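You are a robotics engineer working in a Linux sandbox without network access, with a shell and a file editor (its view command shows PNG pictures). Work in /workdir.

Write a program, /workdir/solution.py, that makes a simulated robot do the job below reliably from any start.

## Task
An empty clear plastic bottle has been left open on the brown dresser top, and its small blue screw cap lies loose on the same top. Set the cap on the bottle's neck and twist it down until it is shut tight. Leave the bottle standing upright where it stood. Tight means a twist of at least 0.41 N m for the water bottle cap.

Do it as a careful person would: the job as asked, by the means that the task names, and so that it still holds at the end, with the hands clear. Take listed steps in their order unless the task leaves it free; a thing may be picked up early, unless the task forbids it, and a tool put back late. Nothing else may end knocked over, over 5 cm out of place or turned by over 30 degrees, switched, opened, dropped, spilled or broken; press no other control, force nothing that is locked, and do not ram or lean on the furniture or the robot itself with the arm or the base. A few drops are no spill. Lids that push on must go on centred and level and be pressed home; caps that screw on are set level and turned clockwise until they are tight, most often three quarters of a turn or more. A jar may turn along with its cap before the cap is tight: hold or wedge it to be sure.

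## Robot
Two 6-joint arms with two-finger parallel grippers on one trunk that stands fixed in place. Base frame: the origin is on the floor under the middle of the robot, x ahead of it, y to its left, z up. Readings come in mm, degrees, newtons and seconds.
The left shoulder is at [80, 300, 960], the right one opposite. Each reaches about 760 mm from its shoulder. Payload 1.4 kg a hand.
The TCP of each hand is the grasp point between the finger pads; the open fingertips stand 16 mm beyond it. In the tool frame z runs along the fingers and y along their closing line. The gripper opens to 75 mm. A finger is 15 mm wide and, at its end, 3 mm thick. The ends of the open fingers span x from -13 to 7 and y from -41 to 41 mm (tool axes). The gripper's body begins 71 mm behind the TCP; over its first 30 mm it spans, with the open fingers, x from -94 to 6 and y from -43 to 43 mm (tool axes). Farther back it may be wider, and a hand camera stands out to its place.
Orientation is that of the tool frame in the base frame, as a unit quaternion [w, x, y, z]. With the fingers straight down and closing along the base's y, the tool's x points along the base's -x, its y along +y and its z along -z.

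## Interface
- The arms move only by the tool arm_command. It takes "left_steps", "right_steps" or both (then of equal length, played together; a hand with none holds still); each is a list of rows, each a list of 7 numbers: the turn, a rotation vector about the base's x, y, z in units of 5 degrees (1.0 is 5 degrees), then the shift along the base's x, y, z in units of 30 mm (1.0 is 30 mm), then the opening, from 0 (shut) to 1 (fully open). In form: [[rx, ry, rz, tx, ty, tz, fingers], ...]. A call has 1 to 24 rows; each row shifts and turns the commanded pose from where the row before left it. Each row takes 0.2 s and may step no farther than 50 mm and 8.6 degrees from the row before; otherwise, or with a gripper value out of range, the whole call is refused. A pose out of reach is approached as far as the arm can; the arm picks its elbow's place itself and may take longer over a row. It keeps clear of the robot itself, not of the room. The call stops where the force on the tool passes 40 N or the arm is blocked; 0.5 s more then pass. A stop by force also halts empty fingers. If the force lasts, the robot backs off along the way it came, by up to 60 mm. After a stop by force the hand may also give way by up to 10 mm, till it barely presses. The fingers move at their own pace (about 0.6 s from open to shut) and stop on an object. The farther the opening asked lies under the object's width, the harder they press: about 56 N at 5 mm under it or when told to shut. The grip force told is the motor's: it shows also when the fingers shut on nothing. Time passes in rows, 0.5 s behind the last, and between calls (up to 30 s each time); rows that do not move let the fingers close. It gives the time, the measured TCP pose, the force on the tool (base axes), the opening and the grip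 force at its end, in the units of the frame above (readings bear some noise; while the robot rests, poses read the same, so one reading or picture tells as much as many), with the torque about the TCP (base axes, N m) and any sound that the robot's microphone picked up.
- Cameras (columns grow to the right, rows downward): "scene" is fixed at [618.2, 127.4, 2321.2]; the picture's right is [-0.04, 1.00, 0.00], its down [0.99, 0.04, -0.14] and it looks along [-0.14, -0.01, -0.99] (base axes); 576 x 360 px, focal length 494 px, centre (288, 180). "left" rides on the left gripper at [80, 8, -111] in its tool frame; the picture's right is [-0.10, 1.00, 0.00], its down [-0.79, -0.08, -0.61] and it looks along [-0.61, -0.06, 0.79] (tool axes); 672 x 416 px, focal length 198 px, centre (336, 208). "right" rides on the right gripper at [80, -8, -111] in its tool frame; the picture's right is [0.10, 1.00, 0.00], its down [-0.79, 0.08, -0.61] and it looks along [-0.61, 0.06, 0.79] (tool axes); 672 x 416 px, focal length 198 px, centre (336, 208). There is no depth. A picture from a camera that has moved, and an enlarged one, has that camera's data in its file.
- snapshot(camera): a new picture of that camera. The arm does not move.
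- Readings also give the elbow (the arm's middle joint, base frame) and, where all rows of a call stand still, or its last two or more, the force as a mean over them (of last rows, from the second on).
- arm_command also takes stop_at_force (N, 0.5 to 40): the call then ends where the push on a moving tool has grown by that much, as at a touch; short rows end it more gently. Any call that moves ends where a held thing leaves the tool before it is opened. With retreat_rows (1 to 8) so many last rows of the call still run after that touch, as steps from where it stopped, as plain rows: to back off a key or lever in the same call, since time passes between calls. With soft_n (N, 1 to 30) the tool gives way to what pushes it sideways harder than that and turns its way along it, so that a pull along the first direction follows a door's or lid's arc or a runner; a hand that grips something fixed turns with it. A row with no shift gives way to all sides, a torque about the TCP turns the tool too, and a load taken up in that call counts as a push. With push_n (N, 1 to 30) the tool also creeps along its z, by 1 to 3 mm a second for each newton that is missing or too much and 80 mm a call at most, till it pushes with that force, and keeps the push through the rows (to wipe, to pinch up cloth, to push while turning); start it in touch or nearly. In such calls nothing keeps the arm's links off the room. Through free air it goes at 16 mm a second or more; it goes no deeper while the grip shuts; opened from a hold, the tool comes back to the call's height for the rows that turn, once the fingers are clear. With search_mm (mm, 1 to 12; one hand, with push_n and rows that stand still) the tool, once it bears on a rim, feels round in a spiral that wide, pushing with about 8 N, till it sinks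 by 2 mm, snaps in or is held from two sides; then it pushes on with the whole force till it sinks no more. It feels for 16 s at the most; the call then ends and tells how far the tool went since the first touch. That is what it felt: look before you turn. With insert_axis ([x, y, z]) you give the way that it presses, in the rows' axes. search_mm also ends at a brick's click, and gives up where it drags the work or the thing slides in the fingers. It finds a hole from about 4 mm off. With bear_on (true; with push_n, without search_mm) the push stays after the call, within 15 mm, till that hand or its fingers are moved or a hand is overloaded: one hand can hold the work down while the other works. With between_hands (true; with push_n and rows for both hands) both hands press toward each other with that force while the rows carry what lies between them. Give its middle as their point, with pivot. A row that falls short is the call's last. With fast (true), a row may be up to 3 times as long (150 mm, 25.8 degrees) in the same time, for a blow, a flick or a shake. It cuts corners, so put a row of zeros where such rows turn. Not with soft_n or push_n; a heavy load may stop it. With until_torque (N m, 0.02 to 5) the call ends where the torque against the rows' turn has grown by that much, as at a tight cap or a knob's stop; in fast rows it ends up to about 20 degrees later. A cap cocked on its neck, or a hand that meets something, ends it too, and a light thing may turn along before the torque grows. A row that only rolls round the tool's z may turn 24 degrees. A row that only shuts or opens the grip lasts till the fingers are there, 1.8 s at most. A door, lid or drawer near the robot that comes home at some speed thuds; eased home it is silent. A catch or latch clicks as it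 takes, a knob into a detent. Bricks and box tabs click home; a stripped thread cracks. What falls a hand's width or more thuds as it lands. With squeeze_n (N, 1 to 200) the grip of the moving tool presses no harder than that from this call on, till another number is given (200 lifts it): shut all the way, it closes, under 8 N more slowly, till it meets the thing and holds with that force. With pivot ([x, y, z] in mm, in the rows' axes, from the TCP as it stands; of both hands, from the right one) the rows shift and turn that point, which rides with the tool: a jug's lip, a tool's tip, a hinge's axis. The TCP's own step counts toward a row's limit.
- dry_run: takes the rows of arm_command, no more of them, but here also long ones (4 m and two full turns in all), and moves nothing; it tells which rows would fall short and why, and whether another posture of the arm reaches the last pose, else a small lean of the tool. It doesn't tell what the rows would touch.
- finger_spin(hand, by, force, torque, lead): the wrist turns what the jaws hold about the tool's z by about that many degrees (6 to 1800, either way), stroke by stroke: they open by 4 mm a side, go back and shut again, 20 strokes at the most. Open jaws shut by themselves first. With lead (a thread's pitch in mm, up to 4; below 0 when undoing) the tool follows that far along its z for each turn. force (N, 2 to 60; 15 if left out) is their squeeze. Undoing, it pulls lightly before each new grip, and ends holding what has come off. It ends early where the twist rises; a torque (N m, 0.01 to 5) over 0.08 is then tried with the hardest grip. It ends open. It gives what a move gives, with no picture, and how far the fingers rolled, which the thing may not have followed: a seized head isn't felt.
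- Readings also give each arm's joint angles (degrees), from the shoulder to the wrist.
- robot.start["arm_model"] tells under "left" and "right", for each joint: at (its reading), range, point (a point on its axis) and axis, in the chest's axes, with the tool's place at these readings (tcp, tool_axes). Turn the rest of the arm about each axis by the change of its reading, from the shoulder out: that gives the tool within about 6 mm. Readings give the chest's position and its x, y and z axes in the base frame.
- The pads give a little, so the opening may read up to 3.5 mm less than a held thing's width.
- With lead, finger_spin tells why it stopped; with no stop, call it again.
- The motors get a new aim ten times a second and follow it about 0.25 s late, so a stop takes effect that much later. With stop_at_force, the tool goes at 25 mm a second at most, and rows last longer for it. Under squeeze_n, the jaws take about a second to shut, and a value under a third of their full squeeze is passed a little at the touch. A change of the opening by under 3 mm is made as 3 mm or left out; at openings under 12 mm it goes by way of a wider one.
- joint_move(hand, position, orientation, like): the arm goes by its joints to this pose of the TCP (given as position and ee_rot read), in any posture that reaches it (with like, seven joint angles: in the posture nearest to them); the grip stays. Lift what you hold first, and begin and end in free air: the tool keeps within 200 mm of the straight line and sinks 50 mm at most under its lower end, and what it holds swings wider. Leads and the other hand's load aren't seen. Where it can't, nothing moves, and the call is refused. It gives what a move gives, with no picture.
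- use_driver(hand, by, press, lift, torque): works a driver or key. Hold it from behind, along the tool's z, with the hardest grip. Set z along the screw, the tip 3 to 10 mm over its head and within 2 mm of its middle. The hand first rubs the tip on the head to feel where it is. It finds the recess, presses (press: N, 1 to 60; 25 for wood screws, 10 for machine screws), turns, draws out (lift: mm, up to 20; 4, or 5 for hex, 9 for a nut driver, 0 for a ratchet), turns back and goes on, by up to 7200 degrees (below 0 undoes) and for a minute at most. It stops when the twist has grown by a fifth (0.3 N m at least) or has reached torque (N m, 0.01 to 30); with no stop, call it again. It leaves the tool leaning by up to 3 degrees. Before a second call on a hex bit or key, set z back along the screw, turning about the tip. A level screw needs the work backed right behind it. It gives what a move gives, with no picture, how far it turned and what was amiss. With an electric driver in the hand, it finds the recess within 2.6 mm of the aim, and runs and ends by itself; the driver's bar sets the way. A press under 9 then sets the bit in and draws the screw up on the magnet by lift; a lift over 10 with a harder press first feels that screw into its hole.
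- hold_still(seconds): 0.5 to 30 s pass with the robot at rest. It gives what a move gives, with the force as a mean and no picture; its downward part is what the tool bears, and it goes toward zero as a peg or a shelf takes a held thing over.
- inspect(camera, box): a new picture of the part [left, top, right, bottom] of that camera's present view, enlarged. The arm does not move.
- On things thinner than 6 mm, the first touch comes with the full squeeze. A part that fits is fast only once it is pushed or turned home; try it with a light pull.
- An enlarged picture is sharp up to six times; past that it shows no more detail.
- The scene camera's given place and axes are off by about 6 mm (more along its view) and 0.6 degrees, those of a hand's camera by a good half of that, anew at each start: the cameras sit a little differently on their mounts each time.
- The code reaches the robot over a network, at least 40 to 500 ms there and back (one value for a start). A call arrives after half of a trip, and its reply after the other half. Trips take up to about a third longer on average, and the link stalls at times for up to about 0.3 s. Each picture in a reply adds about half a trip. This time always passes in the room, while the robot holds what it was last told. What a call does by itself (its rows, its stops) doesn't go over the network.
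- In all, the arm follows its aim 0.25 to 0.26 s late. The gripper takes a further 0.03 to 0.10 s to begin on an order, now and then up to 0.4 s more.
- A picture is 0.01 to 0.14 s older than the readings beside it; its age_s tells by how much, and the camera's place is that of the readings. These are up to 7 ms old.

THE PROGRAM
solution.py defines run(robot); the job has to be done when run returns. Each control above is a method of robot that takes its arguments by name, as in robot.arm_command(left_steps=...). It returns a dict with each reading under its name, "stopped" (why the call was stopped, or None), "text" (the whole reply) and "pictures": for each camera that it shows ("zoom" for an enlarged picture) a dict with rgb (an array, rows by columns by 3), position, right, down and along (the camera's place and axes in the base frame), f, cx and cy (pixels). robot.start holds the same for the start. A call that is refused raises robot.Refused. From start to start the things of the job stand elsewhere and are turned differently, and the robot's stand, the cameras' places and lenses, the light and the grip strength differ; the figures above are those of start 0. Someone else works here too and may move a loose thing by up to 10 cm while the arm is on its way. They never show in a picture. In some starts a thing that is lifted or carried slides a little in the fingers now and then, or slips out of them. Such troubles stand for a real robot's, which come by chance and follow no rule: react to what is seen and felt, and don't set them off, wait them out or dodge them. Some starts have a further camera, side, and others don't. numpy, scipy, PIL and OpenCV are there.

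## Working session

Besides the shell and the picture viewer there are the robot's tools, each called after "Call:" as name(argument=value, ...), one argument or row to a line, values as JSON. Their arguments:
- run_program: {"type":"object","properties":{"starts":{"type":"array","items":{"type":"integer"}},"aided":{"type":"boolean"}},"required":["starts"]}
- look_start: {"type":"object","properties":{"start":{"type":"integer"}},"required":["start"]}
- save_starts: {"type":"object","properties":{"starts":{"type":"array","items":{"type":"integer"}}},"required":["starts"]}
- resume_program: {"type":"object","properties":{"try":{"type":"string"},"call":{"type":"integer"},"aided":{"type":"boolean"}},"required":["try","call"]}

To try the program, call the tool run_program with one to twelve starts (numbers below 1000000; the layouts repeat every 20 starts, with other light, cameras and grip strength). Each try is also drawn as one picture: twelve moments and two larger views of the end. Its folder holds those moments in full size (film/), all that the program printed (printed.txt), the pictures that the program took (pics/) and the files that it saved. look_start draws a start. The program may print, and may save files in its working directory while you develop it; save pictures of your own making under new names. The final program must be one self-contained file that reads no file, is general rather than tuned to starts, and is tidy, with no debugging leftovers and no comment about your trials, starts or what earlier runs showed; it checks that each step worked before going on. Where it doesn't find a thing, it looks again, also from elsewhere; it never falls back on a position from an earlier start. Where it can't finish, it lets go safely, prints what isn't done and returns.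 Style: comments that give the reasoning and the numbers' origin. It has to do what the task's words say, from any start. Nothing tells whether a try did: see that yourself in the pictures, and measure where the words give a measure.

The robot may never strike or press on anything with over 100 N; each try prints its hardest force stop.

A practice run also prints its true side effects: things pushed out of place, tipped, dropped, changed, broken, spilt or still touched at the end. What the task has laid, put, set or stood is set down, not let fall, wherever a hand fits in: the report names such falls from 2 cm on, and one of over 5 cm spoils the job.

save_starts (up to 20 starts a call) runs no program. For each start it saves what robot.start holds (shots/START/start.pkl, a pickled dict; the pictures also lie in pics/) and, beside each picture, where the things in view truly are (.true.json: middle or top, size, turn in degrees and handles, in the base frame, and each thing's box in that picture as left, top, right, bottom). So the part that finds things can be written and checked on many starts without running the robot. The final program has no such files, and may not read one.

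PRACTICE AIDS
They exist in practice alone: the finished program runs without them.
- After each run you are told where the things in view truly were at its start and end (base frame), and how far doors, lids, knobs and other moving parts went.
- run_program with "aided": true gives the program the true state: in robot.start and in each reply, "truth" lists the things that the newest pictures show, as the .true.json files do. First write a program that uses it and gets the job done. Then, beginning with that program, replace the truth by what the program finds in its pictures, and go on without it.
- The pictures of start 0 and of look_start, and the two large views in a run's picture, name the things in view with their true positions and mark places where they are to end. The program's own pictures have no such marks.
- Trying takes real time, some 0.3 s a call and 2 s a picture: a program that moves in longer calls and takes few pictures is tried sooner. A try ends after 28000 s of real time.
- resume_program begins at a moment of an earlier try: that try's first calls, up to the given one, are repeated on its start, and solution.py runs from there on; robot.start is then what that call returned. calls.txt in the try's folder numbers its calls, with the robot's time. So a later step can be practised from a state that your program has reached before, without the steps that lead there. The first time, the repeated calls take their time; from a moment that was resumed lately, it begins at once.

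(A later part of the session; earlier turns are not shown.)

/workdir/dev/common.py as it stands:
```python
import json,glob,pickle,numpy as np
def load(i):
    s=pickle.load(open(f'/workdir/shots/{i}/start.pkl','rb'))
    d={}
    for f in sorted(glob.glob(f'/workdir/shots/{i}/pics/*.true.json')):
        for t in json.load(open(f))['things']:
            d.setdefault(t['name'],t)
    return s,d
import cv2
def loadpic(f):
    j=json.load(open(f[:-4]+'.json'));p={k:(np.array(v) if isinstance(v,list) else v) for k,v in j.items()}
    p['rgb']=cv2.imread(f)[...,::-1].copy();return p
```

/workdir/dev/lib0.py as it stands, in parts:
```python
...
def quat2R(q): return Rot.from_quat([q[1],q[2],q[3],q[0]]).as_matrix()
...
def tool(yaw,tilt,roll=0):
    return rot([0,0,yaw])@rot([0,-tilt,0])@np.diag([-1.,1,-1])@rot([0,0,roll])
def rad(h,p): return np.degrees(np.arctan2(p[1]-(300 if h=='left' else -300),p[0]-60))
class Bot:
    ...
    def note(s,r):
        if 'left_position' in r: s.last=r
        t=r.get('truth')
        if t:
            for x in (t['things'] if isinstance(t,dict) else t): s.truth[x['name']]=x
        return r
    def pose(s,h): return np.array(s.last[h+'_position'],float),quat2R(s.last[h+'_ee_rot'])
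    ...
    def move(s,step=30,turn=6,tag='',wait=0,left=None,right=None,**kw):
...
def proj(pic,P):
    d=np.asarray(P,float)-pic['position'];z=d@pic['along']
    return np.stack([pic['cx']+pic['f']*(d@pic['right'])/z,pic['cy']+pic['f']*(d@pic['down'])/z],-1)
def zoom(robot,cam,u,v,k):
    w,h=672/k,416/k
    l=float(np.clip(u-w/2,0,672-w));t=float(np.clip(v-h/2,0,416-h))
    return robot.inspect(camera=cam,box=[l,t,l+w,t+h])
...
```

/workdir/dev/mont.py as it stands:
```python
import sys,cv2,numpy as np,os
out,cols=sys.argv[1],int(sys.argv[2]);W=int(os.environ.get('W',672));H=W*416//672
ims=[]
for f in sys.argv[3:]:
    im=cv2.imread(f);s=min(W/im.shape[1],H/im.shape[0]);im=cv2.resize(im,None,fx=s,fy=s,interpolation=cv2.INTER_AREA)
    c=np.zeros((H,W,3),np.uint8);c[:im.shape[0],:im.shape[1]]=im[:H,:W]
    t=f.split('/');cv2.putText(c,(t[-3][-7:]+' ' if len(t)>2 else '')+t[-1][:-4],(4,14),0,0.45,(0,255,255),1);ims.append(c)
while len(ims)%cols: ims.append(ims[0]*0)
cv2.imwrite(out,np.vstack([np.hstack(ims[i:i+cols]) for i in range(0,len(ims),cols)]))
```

Call:
resume_program(
  try="012_start17",
  call=71,
  aided=true,
)

```text
start 17: the program ran to its end; ended at 115 s after 15 calls; force stops 0; side effects: water bottle was pushed out of place; water bottle is still touched; water bottle/cap is still touched; picture: runs/014_start17/film.png
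truly, at the start (base frame, mm): water bottle middle [669.0, -40.0, 1033.0], turned -83.0 degrees; walnut middle [575.0, -267.0, 938.0], turned 110.0 degrees; walnut middle [592.0, -297.0, 942.0], turned 42.0 degrees; walnut middle [595.0, -226.0, 939.0], turned 123.0 degrees; nut bowl middle [624.0, -260.0, 940.0], turned -180.0 degrees; water bottle cap middle [620.0, 220.0, 930.0], turned -180.0 degrees; walnut middle [631.0, -264.0, 941.0], turned 25.0 degrees; walnut middle [633.0, -226.0, 941.0], turned -21.0 degrees; walnut middle [643.0, -295.0, 939.0], turned 60.0 degrees; walnut middle [665.0, -244.0, 942.0], turned -129.0 degrees; dresser top drawer middle [663.0, 170.0, 785.0], slid to 0.0 (shut 0.0, open 300.0); pomegranate middle [660.0, -459.0, 957.0], turned -175.0 degrees; pomegranate middle [606.0, -522.0, 953.0], turned 114.0 degrees; pomegranate bowl middle [644.0, -530.0, 948.0], turned -180.0 degrees; sideboard left door middle [520.0, -248.0, 515.0], turned to 0.0 degrees (shut 0.0, open 95.0); pomegranate middle [630.0, -613.0, 963.0], turned -76.0 degrees
truly, at the end (base frame, mm): water bottle middle [400.0, 190.0, 825.0], turned -62.0 degrees; water bottle cap middle [386.0, 184.0, 931.0], turned -125.0 degrees; dresser top drawer middle [663.0, 170.0, 785.0], slid to 0.0 (shut 0.0, open 300.0); dresser third drawer middle [663.0, 170.0, 592.0], slid to 0.0 (shut 0.0, open 300.0); raisins tin middle [814.0, 230.0, 972.0], turned -90.0 degrees; mulberries tin middle [814.0, 120.0, 972.0], turned -90.0 degrees; raisins tin lid middle [813.0, 230.0, 1025.0], turned to -0.0 degrees (shut 0.0, open 115.0); mulberries tin lid middle [813.0, 120.0, 1025.0], turned to -0.0 degrees (shut 0.0, open 115.0); pistachios tin middle [814.0, 340.0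, 972.0], turned -90.0 degrees
truly, parts that move: dresser top drawer slides from 0 (shut) to 300 (open) mm: 0 at the start, 0 to 0 on the way, 0 at the end; sideboard left door turns from 0 (shut) to 95 (open) degrees: 0 at the start, 0 to 0 on the way, 0 at the end; dresser third drawer slides from 0 (shut) to 300 (open) mm: 0 at the start, 0 to 0 on the way, 0 at the end; raisins tin lid turns from 0 (shut) to 115 (open) degrees: -0 at the start, -0 to -0 on the way, -0 at the end; mulberries tin lid turns from 0 (shut) to 115 (open) degrees: -0 at the start, -0 to -0 on the way, -0 at the end
 t=91.9 r p [396.6 211.5 837.2] err [-0.3  0.2  0. ] [-0.   0.1  0.2] F [-0.4, -0.6, 0.3] M [-0.01, 0.03, 0.06] w 52.2 26.8
4 roll 1.1 Ml 0.37 Mr 0.20 cap -106.0 bot -52.0 5 F [-0.4  0.   0. ] 27.2 32.6 []
8 roll 3.3 Ml 0.61 Mr 0.47 cap -107.0 bot -54.0 4 F [ 1.9 -1.8 -0.2] 27.7 32.6 []
12 roll 7.5 Ml 0.61 Mr 0.50 cap -108.0 bot -54.0 4 F [ 1.5 -0.6  0.7] 27.4 32.6 []
16 roll 11.5 Ml 0.62 Mr 0.51 cap -108.0 bot -54.0 5 F [ 2.2 -0.5  0.9] 26.6 32.6 []
20 roll 14.9 Ml 0.70 Mr 0.57 cap -108.0 bot -55.0 5 F [ 4.4 -1.9  0.5] 26.0 32.5 []
 t=101.7 r p [402.4 206.9 836.4] err [ 5.5 -4.4 -0.8] [-0.1  0.1 -2.2] F [-2.1, 0.6, 0.8] M [0.0, -0.1, -0.6] w 50.2 55.2
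24 roll 18.3 Ml 0.78 Mr 0.66 cap -112.0 bot -55.0 5 F [ 3.3 -0.9  1.1] 56.2 32.5 []
28 roll 22.1 Ml 0.84 Mr 0.70 cap -115.0 bot -55.0 5 F [ 5.1 -2.6  1.6] 56.8 32.5 []
32 roll 25.2 Ml 0.98 Mr 0.79 cap -118.0 bot -55.0 5 F [ 3.5 -1.6  1. ] 56.8 32.5 []
36 roll 27.7 Ml 1.20 Mr 1.05 cap -121.0 bot -57.0 6 F [ 5.3 -3.6  1.6] 56.4 32.5 []
40 roll 30.8 Ml 1.32 Mr 1.15 cap -122.0 bot -58.0 6 F [ 4.2 -3.6  1.7] 57.1 32.5 []
44 roll 34.5 Ml 1.41 Mr 1.26 cap -123.0 bot -59.0 7 F [ 4.3 -2.9  0.5] 57.1 32.6 []
48 roll 37.6 Ml 1.55 Mr 1.37 cap -125.0 bot -61.0 8 F [ 2.1 -3.4  0.8] 56.9 32.6 []
52 roll 42.6 Ml 1.45 Mr 1.29 cap -125.0 bot -62.0 8 F [ 4.1 -3.6  0.5] 57.4 32.6 []
```

```bash
cd /workdir/dev; cat > t3.py <<'E'
from common import *
exec(open('lib0.py').read())
for h in('left','right'):
  T=[];Pn=[]
  for i in range(20):
    s,d=load(i);pic=s['pictures'][h];R=quat2R(s[h+'_ee_rot']);p=np.array(s[h+'_position'])
    g=cv2.resize(pic['rgb'][160:215,260:412].mean(2),None,fx=4,fy=4,interpolation=cv2.INTER_CUBIC)
    m=(g<(np.percentile(g,5)+np.percentile(g,60))/2).astype(np.uint8);m=cv2.morphologyEx(m,cv2.MORPH_OPEN,np.ones((5,5),np.uint8))
    n,lab=cv2.connectedComponents(m);t=[]
    for sl in(slice(20,130),slice(480,590)):
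        k=np.bincount(lab[-1,sl][lab[-1,sl]>0]).argmax();ys,xs=np.nonzero(lab==k);y=ys.min();t+=[260+(xs[ys<=y+3].mean()+.5)/4,160+y/4]
    T.append(t);Pn.append(np.r_[R.T@(pic['position']-p),pic['f']])
  T=np.array(T);print(h,np.median(T,0),1.48*np.median(abs(T-np.median(T,0)),0),'sep',np.sort(T[:,2]-T[:,0]),np.mean(Pn,0),np.std(Pn,0))
  for x in(7,4,0): print('  ',x,proj(pic,p+np.array([[x,-39,16],[x,39,16]])@R.T).ravel())
  np.set_printoptions(precision=4);print(R.T@np.array([pic['right'],pic['down'],pic['along']]).T);np.set_printoptions(precision=1)
E
python3 t3.py
```

```text
left [282.8 188.1 390.4 167.4] [ 3.1  2.   5.3 10.9] sep [ 90.4 100.2 100.7 102.2 103.2 104.2 105.4 106.6 107.3 107.3 107.5 107.5 109.7 109.9 110.4 111.4 113.2 117.8 121.2 125.7] [  80.4    8.  -111.2  197.5] [0.4 0.3 0.3 0. ]
   7 [283.2 185.8 388.3 176.7]
   4 [284.2 189.1 388.  180.3]
   0 [285.5 193.5 387.7 185. ]
[[-0.0987 -0.7865 -0.6097]
 [ 0.995  -0.0774 -0.0613]
 [ 0.0011 -0.6127  0.7904]]
right [282.1 173.  389.6 187.6] [5.5 8.1 1.6 2. ] sep [102.5 103.1 103.1 104.3 104.5 104.5 105.8 105.8 105.8 106.1 107.3 107.5 107.5 108.  108.5 109.5 113.5 115.  115.3 116.1] [  80.4   -7.8 -109.4  197.5] [0.4 0.4 0.2 0. ]
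   7 [283.  177.4 389.1 186.4]
   4 [283.3 181.  388.1 189.8]
   0 [283.7 185.7 386.7 194.2]
[[ 0.0968 -0.7862 -0.6104]
 [ 0.9953  0.077   0.0585]
 [ 0.0011 -0.6132  0.7899]]
```

```bash
cd /workdir/dev
cat > e10.py <<'E'
def run(robot):
    b=Bot(robot)
    import io,contextlib
    def q(**k):
        with contextlib.redirect_stdout(io.StringIO()): return b.move(**k)
    q(left=([370,300,1030],tool(0,5)),right=([370,-300,1030],tool(0,5)))
    pl=[390,240,1170];pr=[390,-170,1170]
    q(left=(pl,tool(rad('left',pl),55)),right=(pr,tool(rad('right',pr),55)))
    log=[]
    for c in('left','right'):
        r=robot.snapshot(camera=c);b.note(r);log.append((c+'_look',r['pictures'][c],dict(b.last),dict(b.truth)))
        r=zoom(robot,c,336,195,4);log.append((c+'_tips',r['pictures']['zoom'],dict(b.last),dict(b.truth)))
    bot=np.array(b.truth['water bottle']['centre']);cap=np.array(b.truth['water bottle cap']['centre'])
    y=rad('right',bot);R=tool(y,85);g=np.array([bot[0],bot[1],1037.]);hz=tool(y,90)[:,2]
    q(right=(g-hz*110+[0,0,35],R),left=([330,300,1150],tool(0,50)))
    r=robot.snapshot(camera='right');b.note(r);log.append(('bot_far',r['pictures']['right'],dict(b.last),dict(b.truth)))
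    r=zoom(robot,'right',336,95,2.2);log.append(('bot_zoom',r['pictures']['zoom'],dict(b.last),dict(b.truth)))
    q(right=([380,-170,1130],tool(20,80)))
    R=tool(rad('left',cap),43)
    q(left=(cap-R[:,2]*75+[0,0,10],R))
    r=robot.snapshot(camera='left');b.note(r);log.append(('cap_far',r['pictures']['left'],dict(b.last),dict(b.truth)))
    pickle.dump(log,open('log.pkl','wb'))
E
cat lib0.py e10.py > ../solution.py
```

```text
(no output)
```

Call:
run_program(
  starts=[1,6,8,11,13,14,19,10],
  aided=true,
)

```text
start 1: the program ran to its end; ended at 12 s after 12 calls; force stops 0; side effects: none; picture: runs/015_start1/film.png
truly, at the start (base frame, mm): water bottle middle [533.0, 107.0, 1033.0], turned 47.0 degrees; walnut middle [532.0, -267.0, 938.0], turned 110.0 degrees; walnut middle [549.0, -297.0, 942.0], turned 42.0 degrees; walnut middle [552.0, -226.0, 939.0], turned 123.0 degrees; nut bowl middle [581.0, -260.0, 940.0], turned -180.0 degrees; walnut middle [588.0, -264.0, 941.0], turned 25.0 degrees; walnut middle [600.0, -295.0, 939.0], turned 60.0 degrees; walnut middle [590.0, -226.0, 941.0], turned -21.0 degrees; walnut middle [622.0, -244.0, 942.0], turned -129.0 degrees; water bottle cap middle [620.0, 220.0, 930.0], turned -180.0 degrees; pomegranate middle [617.0, -459.0, 957.0], turned -175.0 degrees; pomegranate bowl middle [601.0, -530.0, 948.0], turned -180.0 degrees; dresser top drawer middle [663.0, 170.0, 785.0], slid to 0.0 (shut 0.0, open 300.0); pistachios tin middle [771.0, 340.0, 972.0], turned -90.0 degrees; sideboard left door middle [520.0, -248.0, 515.0], turned to 0.0 degrees (shut 0.0, open 95.0); raisins tin middle [771.0, 230.0, 972.0], turned -90.0 degrees
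truly, at the end (base frame, mm): water bottle middle [533.0, 107.0, 1033.0], turned 47.0 degrees; water bottle cap middle [620.0, 220.0, 930.0], turned -180.0 degrees; raisins tin lid middle [770.0, 230.0, 1025.0], turned to -0.0 degrees (shut 0.0, open 115.0); raisins tin middle [771.0, 230.0, 972.0], turned -90.0 degrees; pistachios tin lid middle [770.0, 340.0, 1025.0], turned to -0.0 degrees (shut 0.0, open 115.0); pistachios tin middle [771.0, 340.0, 972.0], turned -90.0 degrees; mulberries tin lid middle [770.0, 120.0, 1025.0], turned to -0.0 degrees (shut 0.0, open 115.0); mulberries tin middle [771.0, 120.0, 972.0], turned -90.0 degrees; dresser top drawer middle [663.0, 170.0, 785.0], slid to 0.0 (shut 0.0, open 300.0); walnut middle [532.0, -267.0, 938.0], turned 110.0 degrees; walnut middle [552.0, -226.0, 939.0], turned 123.0 degrees; walnut middle [549.0, -297.0, 942.0], turned 42.0 degrees; walnut middle [590.0, -226.0, 941.0], turned -21.0 degrees; nut bowl middle [581.0, -260.0, 940.0], turned -180.0 degrees; walnut middle [588.0, -264.0, 941.0], turned 25.0 degrees; nougat tin lid middle [770.0, 10.0, 1025.0], turned to -0.0 degrees (shut 0.0, open 115.0)
truly, parts that move: dresser top drawer slides from 0 (shut) to 300 (open) mm: 0 at the start, 0 to 0 on the way, 0 at the end; sideboard left door turns from 0 (shut) to 95 (open) degrees: 0 at the start, 0 to 0 on the way, 0 at the end; pistachios tin lid turns from 0 (shut) to 115 (open) degrees: -0 at the start, -0 to -0 on the way, -0 at the end; raisins tin lid turns from 0 (shut) to 115 (open) degrees: -0 at the start, -0 to -0 on the way, -0 at the end; store light switch turns from -7 (shut) to 7 (open) degrees: 7 at the start, 7 to 7 on the way, 7 at the end; melon seeds tin lid turns from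 0 (shut) to 115 (open) degrees: -0 at the start, -0 to -0 on the way, -0 at the end; rock sugar tin lid turns from 0 (shut) to 115 (open) degrees: -0 at the start, -0 to -0 on the way, -0 at the end; nougat tin lid turns from 0 (shut) to 115 (open) degrees: -0 at the start, -0 to -0 on the way, -0 at the end

start 6: the program ran to its end; ended at 16 s after 12 calls; force stops 0; side effects: none; picture: runs/015_start6/film.png
truly, at the start (base frame, mm): water bottle middle [667.0, 127.0, 1033.0], turned -79.0 degrees; water bottle cap middle [670.0, 220.0, 930.0], turned -180.0 degrees; walnut middle [691.0, -330.0, 938.0], turned 110.0 degrees; walnut middle [711.0, -289.0, 939.0], turned 123.0 degrees; walnut middle [708.0, -360.0, 942.0], turned 42.0 degrees; nut bowl middle [740.0, -323.0, 940.0], turned -180.0 degrees; dresser top drawer middle [713.0, 170.0, 785.0], slid to 0.0 (shut 0.0, open 300.0); walnut middle [749.0, -289.0, 941.0], turned -21.0 degrees; walnut middle [747.0, -327.0, 941.0], turned 25.0 degrees; walnut middle [759.0, -358.0, 939.0], turned 60.0 degrees; walnut middle [781.0, -307.0, 942.0], turned -129.0 degrees; sideboard left door middle [570.0, -248.0, 515.0], turned to 0.0 degrees (shut 0.0, open 95.0); pomegranate middle [722.0, -585.0, 953.0], turned 114.0 degrees; pomegranate middle [776.0, -522.0, 957.0], turned -175.0 degrees; dresser third drawer middle [713.0, 170.0, 592.0], slid to 0.0 (shut 0.0, open 300.0)
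truly, at the end (base frame, mm): water bottle middle [667.0, 127.0, 1033.0], turned -79.0 degrees; water bottle cap middle [670.0, 220.0, 930.0], turned -180.0 degrees; dresser top drawer middle [713.0, 170.0, 785.0], slid to 0.0 (shut 0.0, open 300.0); pistachios tin middle [930.0, 277.0, 972.0], turned -90.0 degrees; pistachios tin lid middle [929.0, 277.0, 1025.0], turned to -0.0 degrees (shut 0.0, open 115.0); raisins tin middle [930.0, 167.0, 972.0], turned -90.0 degrees; raisins tin lid middle [929.0, 167.0, 1025.0], turned to -0.0 degrees (shut 0.0, open 115.0); mulberries tin middle [930.0, 57.0, 972.0], turned -90.0 degrees; mulberries tin lid middle [929.0, 57.0, 1025.0], turned to -0.0 degrees (shut 0.0, open 115.0); walnut middle [691.0, -330.0, 938.0], turned 110.0 degrees; walnut middle [711.0, -289.0, 939.0], turned 123.0 degrees; dresser third drawer middle [713.0, 170.0, 592.0], slid to 0.0 (shut 0.0, open 300.0); walnut middle [708.0, -360.0, 942.0], turned 42.0 degrees; nougat tin middle [930.0, -53.0, 972.0], turned -90.0 degrees; nougat tin lid middle [929.0, -53.0, 1025.0], turned to -0.0 degrees (shut 0.0, open 115.0); walnut middle [749.0, -289.0, 941.0], turned -21.0 degrees
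truly, parts that move: dresser top drawer slides from 0 (shut) to 300 (open) mm: 0 at the start, 0 to 0 on the way, 0 at the end; sideboard left door turns from 0 (shut) to 95 (open) degrees: 0 at the start, 0 to 0 on the way, 0 at the end; dresser third drawer slides from 0 (shut) to 300 (open) mm: 0 at the start, 0 to 0 on the way, 0 at the end; store light switch turns from -7 (shut) to 7 (open) degrees: 7 at the start, 7 to 7 on the way, 7 at the end; mulberries tin lid turns from 0 (shut) to 115 (open) degrees: -0 at the start, -0 to -0 on the way, -0 at the end; raisins tin lid turns from 0 (shut) to 115 (open) degrees: -0 at the start, -0 to -0 on the way, -0 at the end; nougat tin lid turns from 0 (shut) to 115 (open) degrees: -0 at the start, -0 to -0 on the way, -0 at the end; pistachios tin lid turns from 0 (shut) to 115 (open) degrees: -0 at the start, -0 to -0 on the way, -0 at the end

start 8: the program crashed; ended at 0 s after 1 calls; force stops 0; side effects: none; picture: runs/015_start8/film.png
truly, at the start (base frame, mm): water bottle middle [624.0, -68.0, 1033.0], turned -20.0 degrees; walnut middle [587.0, -267.0, 938.0], turned 110.0 degrees; walnut middle [607.0, -226.0, 939.0], turned 123.0 degrees; nut bowl middle [636.0, -260.0, 940.0], turned -180.0 degrees; walnut middle [645.0, -226.0, 941.0], turned -21.0 degrees; walnut middle [677.0, -244.0, 942.0], turned -129.0 degrees; water bottle cap middle [670.0, 220.0, 930.0], turned -180.0 degrees; pomegranate middle [618.0, -522.0, 953.0], turned 114.0 degrees; pomegranate bowl middle [656.0, -530.0, 948.0], turned -180.0 degrees; dresser top drawer middle [713.0, 170.0, 785.0], slid to 0.0 (shut 0.0, open 300.0); pomegranate middle [642.0, -613.0, 963.0], turned -76.0 degrees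; sideboard left door middle [570.0, -248.0, 515.0], turned to 0.0 degrees (shut 0.0, open 95.0); pistachios tin middle [826.0, 340.0, 972.0], turned -90.0 degrees; raisins tin middle [826.0, 230.0, 972.0], turned -90.0 degrees; melon seeds tin middle [826.0, -210.0, 972.0], turned -90.0 degrees
truly, at the end (base frame, mm): water bottle middle [624.0, -68.0, 1033.0], turned -20.0 degrees; walnut middle [587.0, -267.0, 938.0], turned 110.0 degrees; walnut middle [607.0, -226.0, 939.0], turned 123.0 degrees; nut bowl middle [636.0, -260.0, 940.0], turned -180.0 degrees; walnut middle [645.0, -226.0, 941.0], turned -21.0 degrees; walnut middle [677.0, -244.0, 942.0], turned -129.0 degrees; water bottle cap middle [670.0, 220.0, 930.0], turned -180.0 degrees; pomegranate middle [618.0, -522.0, 953.0], turned 114.0 degrees; pomegranate bowl middle [656.0, -530.0, 948.0], turned -180.0 degrees; dresser top drawer middle [713.0, 170.0, 785.0], slid to 0.0 (shut 0.0, open 300.0); pomegranate middle [642.0, -613.0, 963.0], turned -76.0 degrees; sideboard left door middle [570.0, -248.0, 515.0], turned to 0.0 degrees (shut 0.0, open 95.0); pistachios tin middle [826.0, 340.0, 972.0], turned -90.0 degrees; raisins tin middle [826.0, 230.0, 972.0], turned -90.0 degrees; melon seeds tin middle [826.0, -210.0, 972.0], turned -90.0 degrees
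truly, parts that move: dresser top drawer slides from 0 (shut) to 300 (open) mm: 0 at the start, 0 to 0 on the way, 0 at the end; sideboard left door turns from 0 (shut) to 95 (open) degrees: 0 at the start, 0 to 0 on the way, 0 at the end
Traceback (most recent call last):
  File "solution.py", line 66, in run
    q(left=([370,300,1030],tool(0,5)),right=([370,-300,1030],tool(0,5)))
    ~^^^^^^^^^^^^^^^^^^^^^^^^^^^^^^^^^^^^^^^^^^^^^^^^^^^^^^^^^^^^^^^^^^^
  File "solution.py", line 65, in q
    with contextlib.redirect_stdout(io.StringIO()): return b.move(**k)
                                                           ~~~~~~^^^^^
  File "solution.py", line 40, in move
    r=s.note(s.r.arm_command(**{h+'_steps':v[i:i+24] for h,v in rows.items()},**kw))
             ~~~~~~~~~~~~~~~^^^^^^^^^^^^^^^^^^^^^^^^^^^^^^^^^^^^^^^^^^^^^^^^^^^^^^^
Refused: 1.0013333333333332 is not a number from 0 to 1

start 11: the program crashed; ended at 0 s after 1 calls; force stops 0; side effects: none; picture: runs/015_start11/film.png
truly, at the start (base frame, mm): water bottle middle [741.0, 6.0, 1033.0], turned 105.0 degrees; water bottle cap middle [620.0, 220.0, 930.0], turned -180.0 degrees; walnut middle [641.0, -388.0, 938.0], turned 110.0 degrees; walnut middle [661.0, -347.0, 939.0], turned 123.0 degrees; walnut middle [658.0, -418.0, 942.0], turned 42.0 degrees; nut bowl middle [690.0, -381.0, 940.0], turned -180.0 degrees; walnut middle [699.0, -347.0, 941.0], turned -21.0 degrees; walnut middle [697.0, -385.0, 941.0], turned 25.0 degrees; dresser top drawer middle [663.0, 170.0, 785.0], slid to 0.0 (shut 0.0, open 300.0); walnut middle [709.0, -416.0, 939.0], turned 60.0 degrees; walnut middle [731.0, -365.0, 942.0], turned -129.0 degrees; sideboard left door middle [520.0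, -248.0, 515.0], turned to 0.0 degrees (shut 0.0, open 95.0); dresser third drawer middle [663.0, 170.0, 592.0], slid to 0.0 (shut 0.0, open 300.0); pomegranate middle [726.0, -580.0, 957.0], turned -175.0 degrees; pomegranate middle [672.0, -643.0, 953.0], turned 114.0 degrees
truly, at the end (base frame, mm): water bottle middle [741.0, 6.0, 1033.0], turned 105.0 degrees; water bottle cap middle [620.0, 220.0, 930.0], turned -180.0 degrees; walnut middle [641.0, -388.0, 938.0], turned 110.0 degrees; walnut middle [661.0, -347.0, 939.0], turned 123.0 degrees; walnut middle [658.0, -418.0, 942.0], turned 42.0 degrees; nut bowl middle [690.0, -381.0, 940.0], turned -180.0 degrees; walnut middle [699.0, -347.0, 941.0], turned -21.0 degrees; walnut middle [697.0, -385.0, 941.0], turned 25.0 degrees; dresser top drawer middle [663.0, 170.0, 785.0], slid to 0.0 (shut 0.0, open 300.0); walnut middle [709.0, -416.0, 939.0], turned 60.0 degrees; walnut middle [731.0, -365.0, 942.0], turned -129.0 degrees; sideboard left door middle [520.0, -248.0, 515.0], turned to 0.0 degrees (shut 0.0, open 95.0); dresser third drawer middle [663.0, 170.0, 592.0], slid to 0.0 (shut 0.0, open 300.0); pomegranate middle [726.0, -580.0, 957.0], turned -175.0 degrees; pomegranate middle [672.0, -643.0, 953.0], turned 114.0 degrees
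truly, parts that move: dresser top drawer slides from 0 (shut) to 300 (open) mm: 0 at the start, 0 to 0 on the way, 0 at the end; sideboard left door turns from 0 (shut) to 95 (open) degrees: 0 at the start, 0 to 0 on the way, 0 at the end; dresser third drawer slides from 0 (shut) to 300 (open) mm: 0 at the start, 0 to 0 on the way, 0 at the end
Traceback (most recent call last):
  File "solution.py", line 66, in run
    q(left=([370,300,1030],tool(0,5)),right=([370,-300,1030],tool(0,5)))
    ~^^^^^^^^^^^^^^^^^^^^^^^^^^^^^^^^^^^^^^^^^^^^^^^^^^^^^^^^^^^^^^^^^^^
  File "solution.py", line 65, in q
    with contextlib.redirect_stdout(io.StringIO()): return b.move(**k)
                                                           ~~~~~~^^^^^
  File "solution.py", line 40, in move
    r=s.note(s.r.arm_command(**{h+'_steps':v[i:i+24] for h,v in rows.items()},**kw))
             ~~~~~~~~~~~~~~~^^^^^^^^^^^^^^^^^^^^^^^^^^^^^^^^^^^^^^^^^^^^^^^^^^^^^^^
Refused: 1.0013333333333332 is not a number from 0 to 1

start 13: the program ran to its end; ended at 16 s after 12 calls; force stops 0; side effects: none; picture: runs/015_start13/film.png
truly, at the start (base frame, mm): water bottle middle [645.0, 38.0, 1033.0], turned -171.0 degrees; water bottle cap middle [670.0, 170.0, 930.0], turned -180.0 degrees; walnut middle [691.0, -400.0, 938.0], turned 110.0 degrees; walnut middle [711.0, -359.0, 939.0], turned 123.0 degrees; walnut middle [708.0, -430.0, 942.0], turned 42.0 degrees; nut bowl middle [740.0, -393.0, 940.0], turned -180.0 degrees; walnut middle [749.0, -359.0, 941.0], turned -21.0 degrees; walnut middle [747.0, -397.0, 941.0], turned 25.0 degrees; dresser top drawer middle [713.0, 120.0, 785.0], slid to 0.0 (shut 0.0, open 300.0); walnut middle [759.0, -428.0, 939.0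], turned 60.0 degrees; walnut middle [781.0, -377.0, 942.0], turned -129.0 degrees; sideboard left door middle [570.0, -298.0, 515.0], turned to 0.0 degrees (shut 0.0, open 95.0)
truly, at the end (base frame, mm): water bottle middle [645.0, 38.0, 1033.0], turned -171.0 degrees; water bottle cap middle [670.0, 170.0, 930.0], turned -180.0 degrees; dresser top drawer middle [713.0, 120.0, 785.0], slid to 0.0 (shut 0.0, open 300.0); pistachios tin lid middle [929.0, 207.0, 1025.0], turned to -0.0 degrees (shut 0.0, open 115.0); pistachios tin middle [930.0, 207.0, 972.0], turned -90.0 degrees; raisins tin lid middle [929.0, 97.0, 1025.0], turned to -0.0 degrees (shut 0.0, open 115.0); raisins tin middle [930.0, 97.0, 972.0], turned -90.0 degrees; mulberries tin lid middle [929.0, -13.0, 1025.0], turned to -0.0 degrees (shut 0.0, open 115.0); mulberries tin middle [930.0, -13.0, 972.0], turned -90.0 degrees; walnut middle [711.0, -359.0, 939.0], turned 123.0 degrees; walnut middle [691.0, -400.0, 938.0], turned 110.0 degrees; store light switch middle [620.0, 536.0, 1250.0], turned to 7.0 degrees (shut -7.0, open 7.0); nougat tin lid middle [929.0, -123.0, 1025.0], turned to -0.0 degrees (shut 0.0, open 115.0); nougat tin middle [930.0, -123.0, 972.0], turned -90.0 degrees; walnut middle [749.0, -359.0, 941.0], turned -21.0 degrees
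truly, parts that move: dresser top drawer slides from 0 (shut) to 300 (open) mm: 0 at the start, 0 to 0 on the way, 0 at the end; sideboard left door turns from 0 (shut) to 95 (open) degrees: 0 at the start, 0 to 0 on the way, 0 at the end; store light switch turns from -7 (shut) to 7 (open) degrees: 7 at the start, 7 to 7 on the way, 7 at the end; store door turns from 0 (shut) to 100 (open) degrees: 0 at the start, 0 to 0 on the way, 0 at the end; mulberries tin lid turns from 0 (shut) to 115 (open) degrees: -0 at the start, -0 to -0 on the way, -0 at the end; nougat tin lid turns from 0 (shut) to 115 (open) degrees: -0 at the start, -0 to -0 on the way, -0 at the end; raisins tin lid turns from 0 (shut) to 115 (open) degrees: -0 at the start, -0 to -0 on the way, -0 at the end; rock sugar tin lid turns from 0 (shut) to 115 (open) degrees: -0 at the start, -0 to -0 on the way, -0 at the end

start 14: the program ran to its end; ended at 16 s after 12 calls; force stops 0; side effects: none; picture: runs/015_start14/film.png
truly, at the start (base frame, mm): water bottle middle [735.0, 8.0, 1033.0], turned -110.0 degrees; water bottle cap middle [670.0, 220.0, 930.0], turned -180.0 degrees; walnut middle [691.0, -379.0, 938.0], turned 110.0 degrees; walnut middle [711.0, -338.0, 939.0], turned 123.0 degrees; walnut middle [708.0, -409.0, 942.0], turned 42.0 degrees; nut bowl middle [740.0, -372.0, 940.0], turned -180.0 degrees; walnut middle [749.0, -338.0, 941.0], turned -21.0 degrees; dresser top drawer middle [713.0, 170.0, 785.0], slid to 0.0 (shut 0.0, open 300.0); walnut middle [747.0, -376.0, 941.0], turned 25.0 degrees; walnut middle [759.0, -407.0, 939.0], turned 60.0 degrees; walnut middle [781.0, -356.0, 942.0], turned -129.0 degrees; sideboard left door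 middle [570.0, -248.0, 515.0], turned to 0.0 degrees (shut 0.0, open 95.0)
truly, at the end (base frame, mm): water bottle middle [735.0, 8.0, 1033.0], turned -110.0 degrees; water bottle cap middle [670.0, 220.0, 930.0], turned -180.0 degrees; dresser top drawer middle [713.0, 170.0, 785.0], slid to 0.0 (shut 0.0, open 300.0); pistachios tin lid middle [929.0, 228.0, 1025.0], turned to -0.0 degrees (shut 0.0, open 115.0); pistachios tin middle [930.0, 228.0, 972.0], turned -90.0 degrees; raisins tin lid middle [929.0, 118.0, 1025.0], turned to -0.0 degrees (shut 0.0, open 115.0); raisins tin middle [930.0, 118.0, 972.0], turned -90.0 degrees; mulberries tin lid middle [929.0, 8.0, 1025.0], turned to -0.0 degrees (shut 0.0, open 115.0); mulberries tin middle [930.0, 8.0, 972.0], turned -90.0 degrees; walnut middle [711.0, -338.0, 939.0], turned 123.0 degrees; walnut middle [691.0, -379.0, 938.0], turned 110.0 degrees; dresser third drawer middle [713.0, 170.0, 592.0], slid to 0.0 (shut 0.0, open 300.0); store light switch middle [620.0, 586.0, 1250.0], turned to 7.0 degrees (shut -7.0, open 7.0); walnut middle [749.0, -338.0, 941.0], turned -21.0 degrees; walnut middle [708.0, -409.0, 942.0], turned 42.0 degrees
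truly, parts that move: dresser top drawer slides from 0 (shut) to 300 (open) mm: 0 at the start, 0 to 0 on the way, 0 at the end; sideboard left door turns from 0 (shut) to 95 (open) degrees: 0 at the start, 0 to 0 on the way, 0 at the end; store light switch turns from -7 (shut) to 7 (open) degrees: 7 at the start, 7 to 7 on the way, 7 at the end; mulberries tin lid turns from 0 (shut) to 115 (open) degrees: -0 at the start, -0 to -0 on the way, -0 at the end; nougat tin lid turns from 0 (shut) to 115 (open) degrees: -0 at the start, -0 to -0 on the way, -0 at the end; raisins tin lid turns from 0 (shut) to 115 (open) degrees: -0 at the start, -0 to -0 on the way, -0 at the end; rock sugar tin lid turns from 0 (shut) to 115 (open) degrees: -0 at the start, -0 to -0 on the way, -0 at the end; pistachios tin lid turns from 0 (shut) to 115 (open) degrees: -0 at the start, -0 to -0 on the way, -0 at the end

start 19: the program ran to its end; ended at 14 s after 12 calls; force stops 0; side effects: none; picture: runs/015_start19/film.png
truly, at the start (base frame, mm): water bottle middle [717.0, 3.0, 1033.0], turned 168.0 degrees; walnut middle [641.0, -378.0, 938.0], turned 110.0 degrees; water bottle cap middle [620.0, 170.0, 930.0], turned -180.0 degrees; walnut middle [661.0, -337.0, 939.0], turned 123.0 degrees; walnut middle [658.0, -408.0, 942.0], turned 42.0 degrees; nut bowl middle [690.0, -371.0, 940.0], turned -180.0 degrees; walnut middle [699.0, -337.0, 941.0], turned -21.0 degrees; walnut middle [697.0, -375.0, 941.0], turned 25.0 degrees; walnut middle [709.0, -406.0, 939.0], turned 60.0 degrees; dresser top drawer middle [663.0, 120.0, 785.0], slid to 0.0 (shut 0.0, open 300.0); walnut middle [731.0, -355.0, 942.0], turned -129.0 degrees; sideboard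 left door middle [520.0, -298.0, 515.0], turned to 0.0 degrees (shut 0.0, open 95.0); pomegranate middle [726.0, -570.0, 957.0], turned -175.0 degrees; dresser third drawer middle [663.0, 120.0, 592.0], slid to 0.0 (shut 0.0, open 300.0); pomegranate middle [672.0, -633.0, 953.0], turned 114.0 degrees
truly, at the end (base frame, mm): water bottle middle [717.0, 3.0, 1033.0], turned 168.0 degrees; water bottle cap middle [620.0, 170.0, 930.0], turned -180.0 degrees; dresser top drawer middle [663.0, 120.0, 785.0], slid to 0.0 (shut 0.0, open 300.0); pistachios tin lid middle [879.0, 229.0, 1025.0], turned to -0.0 degrees (shut 0.0, open 115.0); pistachios tin middle [880.0, 229.0, 972.0], turned -90.0 degrees; raisins tin lid middle [879.0, 119.0, 1025.0], turned to -0.0 degrees (shut 0.0, open 115.0); raisins tin middle [880.0, 119.0, 972.0], turned -90.0 degrees; mulberries tin lid middle [879.0, 9.0, 1025.0], turned to -0.0 degrees (shut 0.0, open 115.0); mulberries tin middle [880.0, 9.0, 972.0], turned -90.0 degrees; walnut middle [661.0, -337.0, 939.0], turned 123.0 degrees; walnut middle [641.0, -378.0, 938.0], turned 110.0 degrees; walnut middle [699.0, -337.0, 941.0], turned -21.0 degrees; walnut middle [658.0, -408.0, 942.0], turned 42.0 degrees; dresser third drawer middle [663.0, 120.0, 592.0], slid to 0.0 (shut 0.0, open 300.0); nut bowl middle [690.0, -371.0, 940.0], turned -180.0 degrees; nougat tin lid middle [879.0, -101.0, 1025.0], turned to -0.0 degrees (shut 0.0, open 115.0)
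truly, parts that move: dresser top drawer slides from 0 (shut) to 300 (open) mm: 0 at the start, 0 to 0 on the way, 0 at the end; sideboard left door turns from 0 (shut) to 95 (open) degrees: 0 at the start, 0 to 0 on the way, 0 at the end; dresser third drawer slides from 0 (shut) to 300 (open) mm: 0 at the start, 0 to 0 on the way, 0 at the end; store light switch turns from -7 (shut) to 7 (open) degrees: 7 at the start, 7 to 7 on the way, 7 at the end; nougat tin lid turns from 0 (shut) to 115 (open) degrees: -0 at the start, -0 to -0 on the way, -0 at the end; mulberries tin lid turns from 0 (shut) to 115 (open) degrees: -0 at the start, -0 to -0 on the way, -0 at the end; rock sugar tin lid turns from 0 (shut) to 115 (open) degrees: -0 at the start, -0 to -0 on the way, -0 at the end; raisins tin lid turns from 0 (shut) to 115 (open) degrees: -0 at the start, -0 to -0 on the way, -0 at the end

start 10: the program ran to its end; ended at 17 s after 12 calls; force stops 0; side effects: none; picture: runs/015_start10/film.png
truly, at the start (base frame, mm): water bottle middle [629.0, -103.0, 1033.0], turned 11.0 degrees; walnut middle [647.0, -317.0, 938.0], turned 110.0 degrees; walnut middle [664.0, -347.0, 942.0], turned 42.0 degrees; walnut middle [667.0, -276.0, 939.0], turned 123.0 degrees; nut bowl middle [696.0, -310.0, 940.0], turned -180.0 degrees; water bottle cap middle [670.0, 170.0, 930.0], turned -180.0 degrees; walnut middle [703.0, -314.0, 941.0], turned 25.0 degrees; walnut middle [705.0, -276.0, 941.0], turned -21.0 degrees; walnut middle [715.0, -345.0, 939.0], turned 60.0 degrees; walnut middle [737.0, -294.0, 942.0], turned -129.0 degrees; dresser top drawer middle [713.0, 120.0, 785.0], slid to 0.0 (shut 0.0, open 300.0); pomegranate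 middle [732.0, -509.0, 957.0], turned -175.0 degrees; pomegranate middle [678.0, -572.0, 953.0], turned 114.0 degrees; sideboard left door middle [570.0, -298.0, 515.0], turned to 0.0 degrees (shut 0.0, open 95.0); pomegranate bowl middle [716.0, -580.0, 948.0], turned -180.0 degrees
truly, at the end (base frame, mm): water bottle middle [629.0, -103.0, 1033.0], turned 11.0 degrees; water bottle cap middle [670.0, 170.0, 930.0], turned -180.0 degrees; dresser top drawer middle [713.0, 120.0, 785.0], slid to 0.0 (shut 0.0, open 300.0); raisins tin middle [886.0, 180.0, 972.0], turned -90.0 degrees; raisins tin lid middle [885.0, 180.0, 1025.0], turned to -0.0 degrees (shut 0.0, open 115.0); pistachios tin middle [886.0, 290.0, 972.0], turned -90.0 degrees; pistachios tin lid middle [885.0, 290.0, 1025.0], turned to -0.0 degrees (shut 0.0, open 115.0); mulberries tin middle [886.0, 70.0, 972.0], turned -90.0 degrees; mulberries tin lid middle [885.0, 70.0, 1025.0], turned to -0.0 degrees (shut 0.0, open 115.0); nougat tin middle [886.0, -40.0, 972.0], turned -90.0 degrees; nougat tin lid middle [885.0, -40.0, 1025.0], turned to -0.0 degrees (shut 0.0, open 115.0); walnut middle [647.0, -317.0, 938.0], turned 110.0 degrees; walnut middle [667.0, -276.0, 939.0], turned 123.0 degrees; walnut middle [664.0, -347.0, 942.0], turned 42.0 degrees; walnut middle [705.0, -276.0, 941.0], turned -21.0 degrees; dresser third drawer middle [713.0, 120.0, 592.0], slid to 0.0 (shut 0.0, open 300.0)
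truly, parts that move: dresser top drawer slides from 0 (shut) to 300 (open) mm: 0 at the start, 0 to 0 on the way, 0 at the end; sideboard left door turns from 0 (shut) to 95 (open) degrees: 0 at the start, 0 to 0 on the way, 0 at the end; store light switch turns from -7 (shut) to 7 (open) degrees: 7 at the start, 7 to 7 on the way, 7 at the end; rock sugar tin lid turns from 0 (shut) to 115 (open) degrees: -0 at the start, -0 to -0 on the way, -0 at the end; nougat tin lid turns from 0 (shut) to 115 (open) degrees: -0 at the start, -0 to -0 on the way, -0 at the end; melon seeds tin lid turns from 0 (shut) to 115 (open) degrees: -0 at the start, -0 to -0 on the way, -0 at the end; store door turns from 0 (shut) to 100 (open) degrees: 0 at the start, 0 to 0 on the way, 0 at the end; raisins tin lid turns from 0 (shut) to 115 (open) degrees: -0 at the start, -0 to -0 on the way, -0 at the end
```

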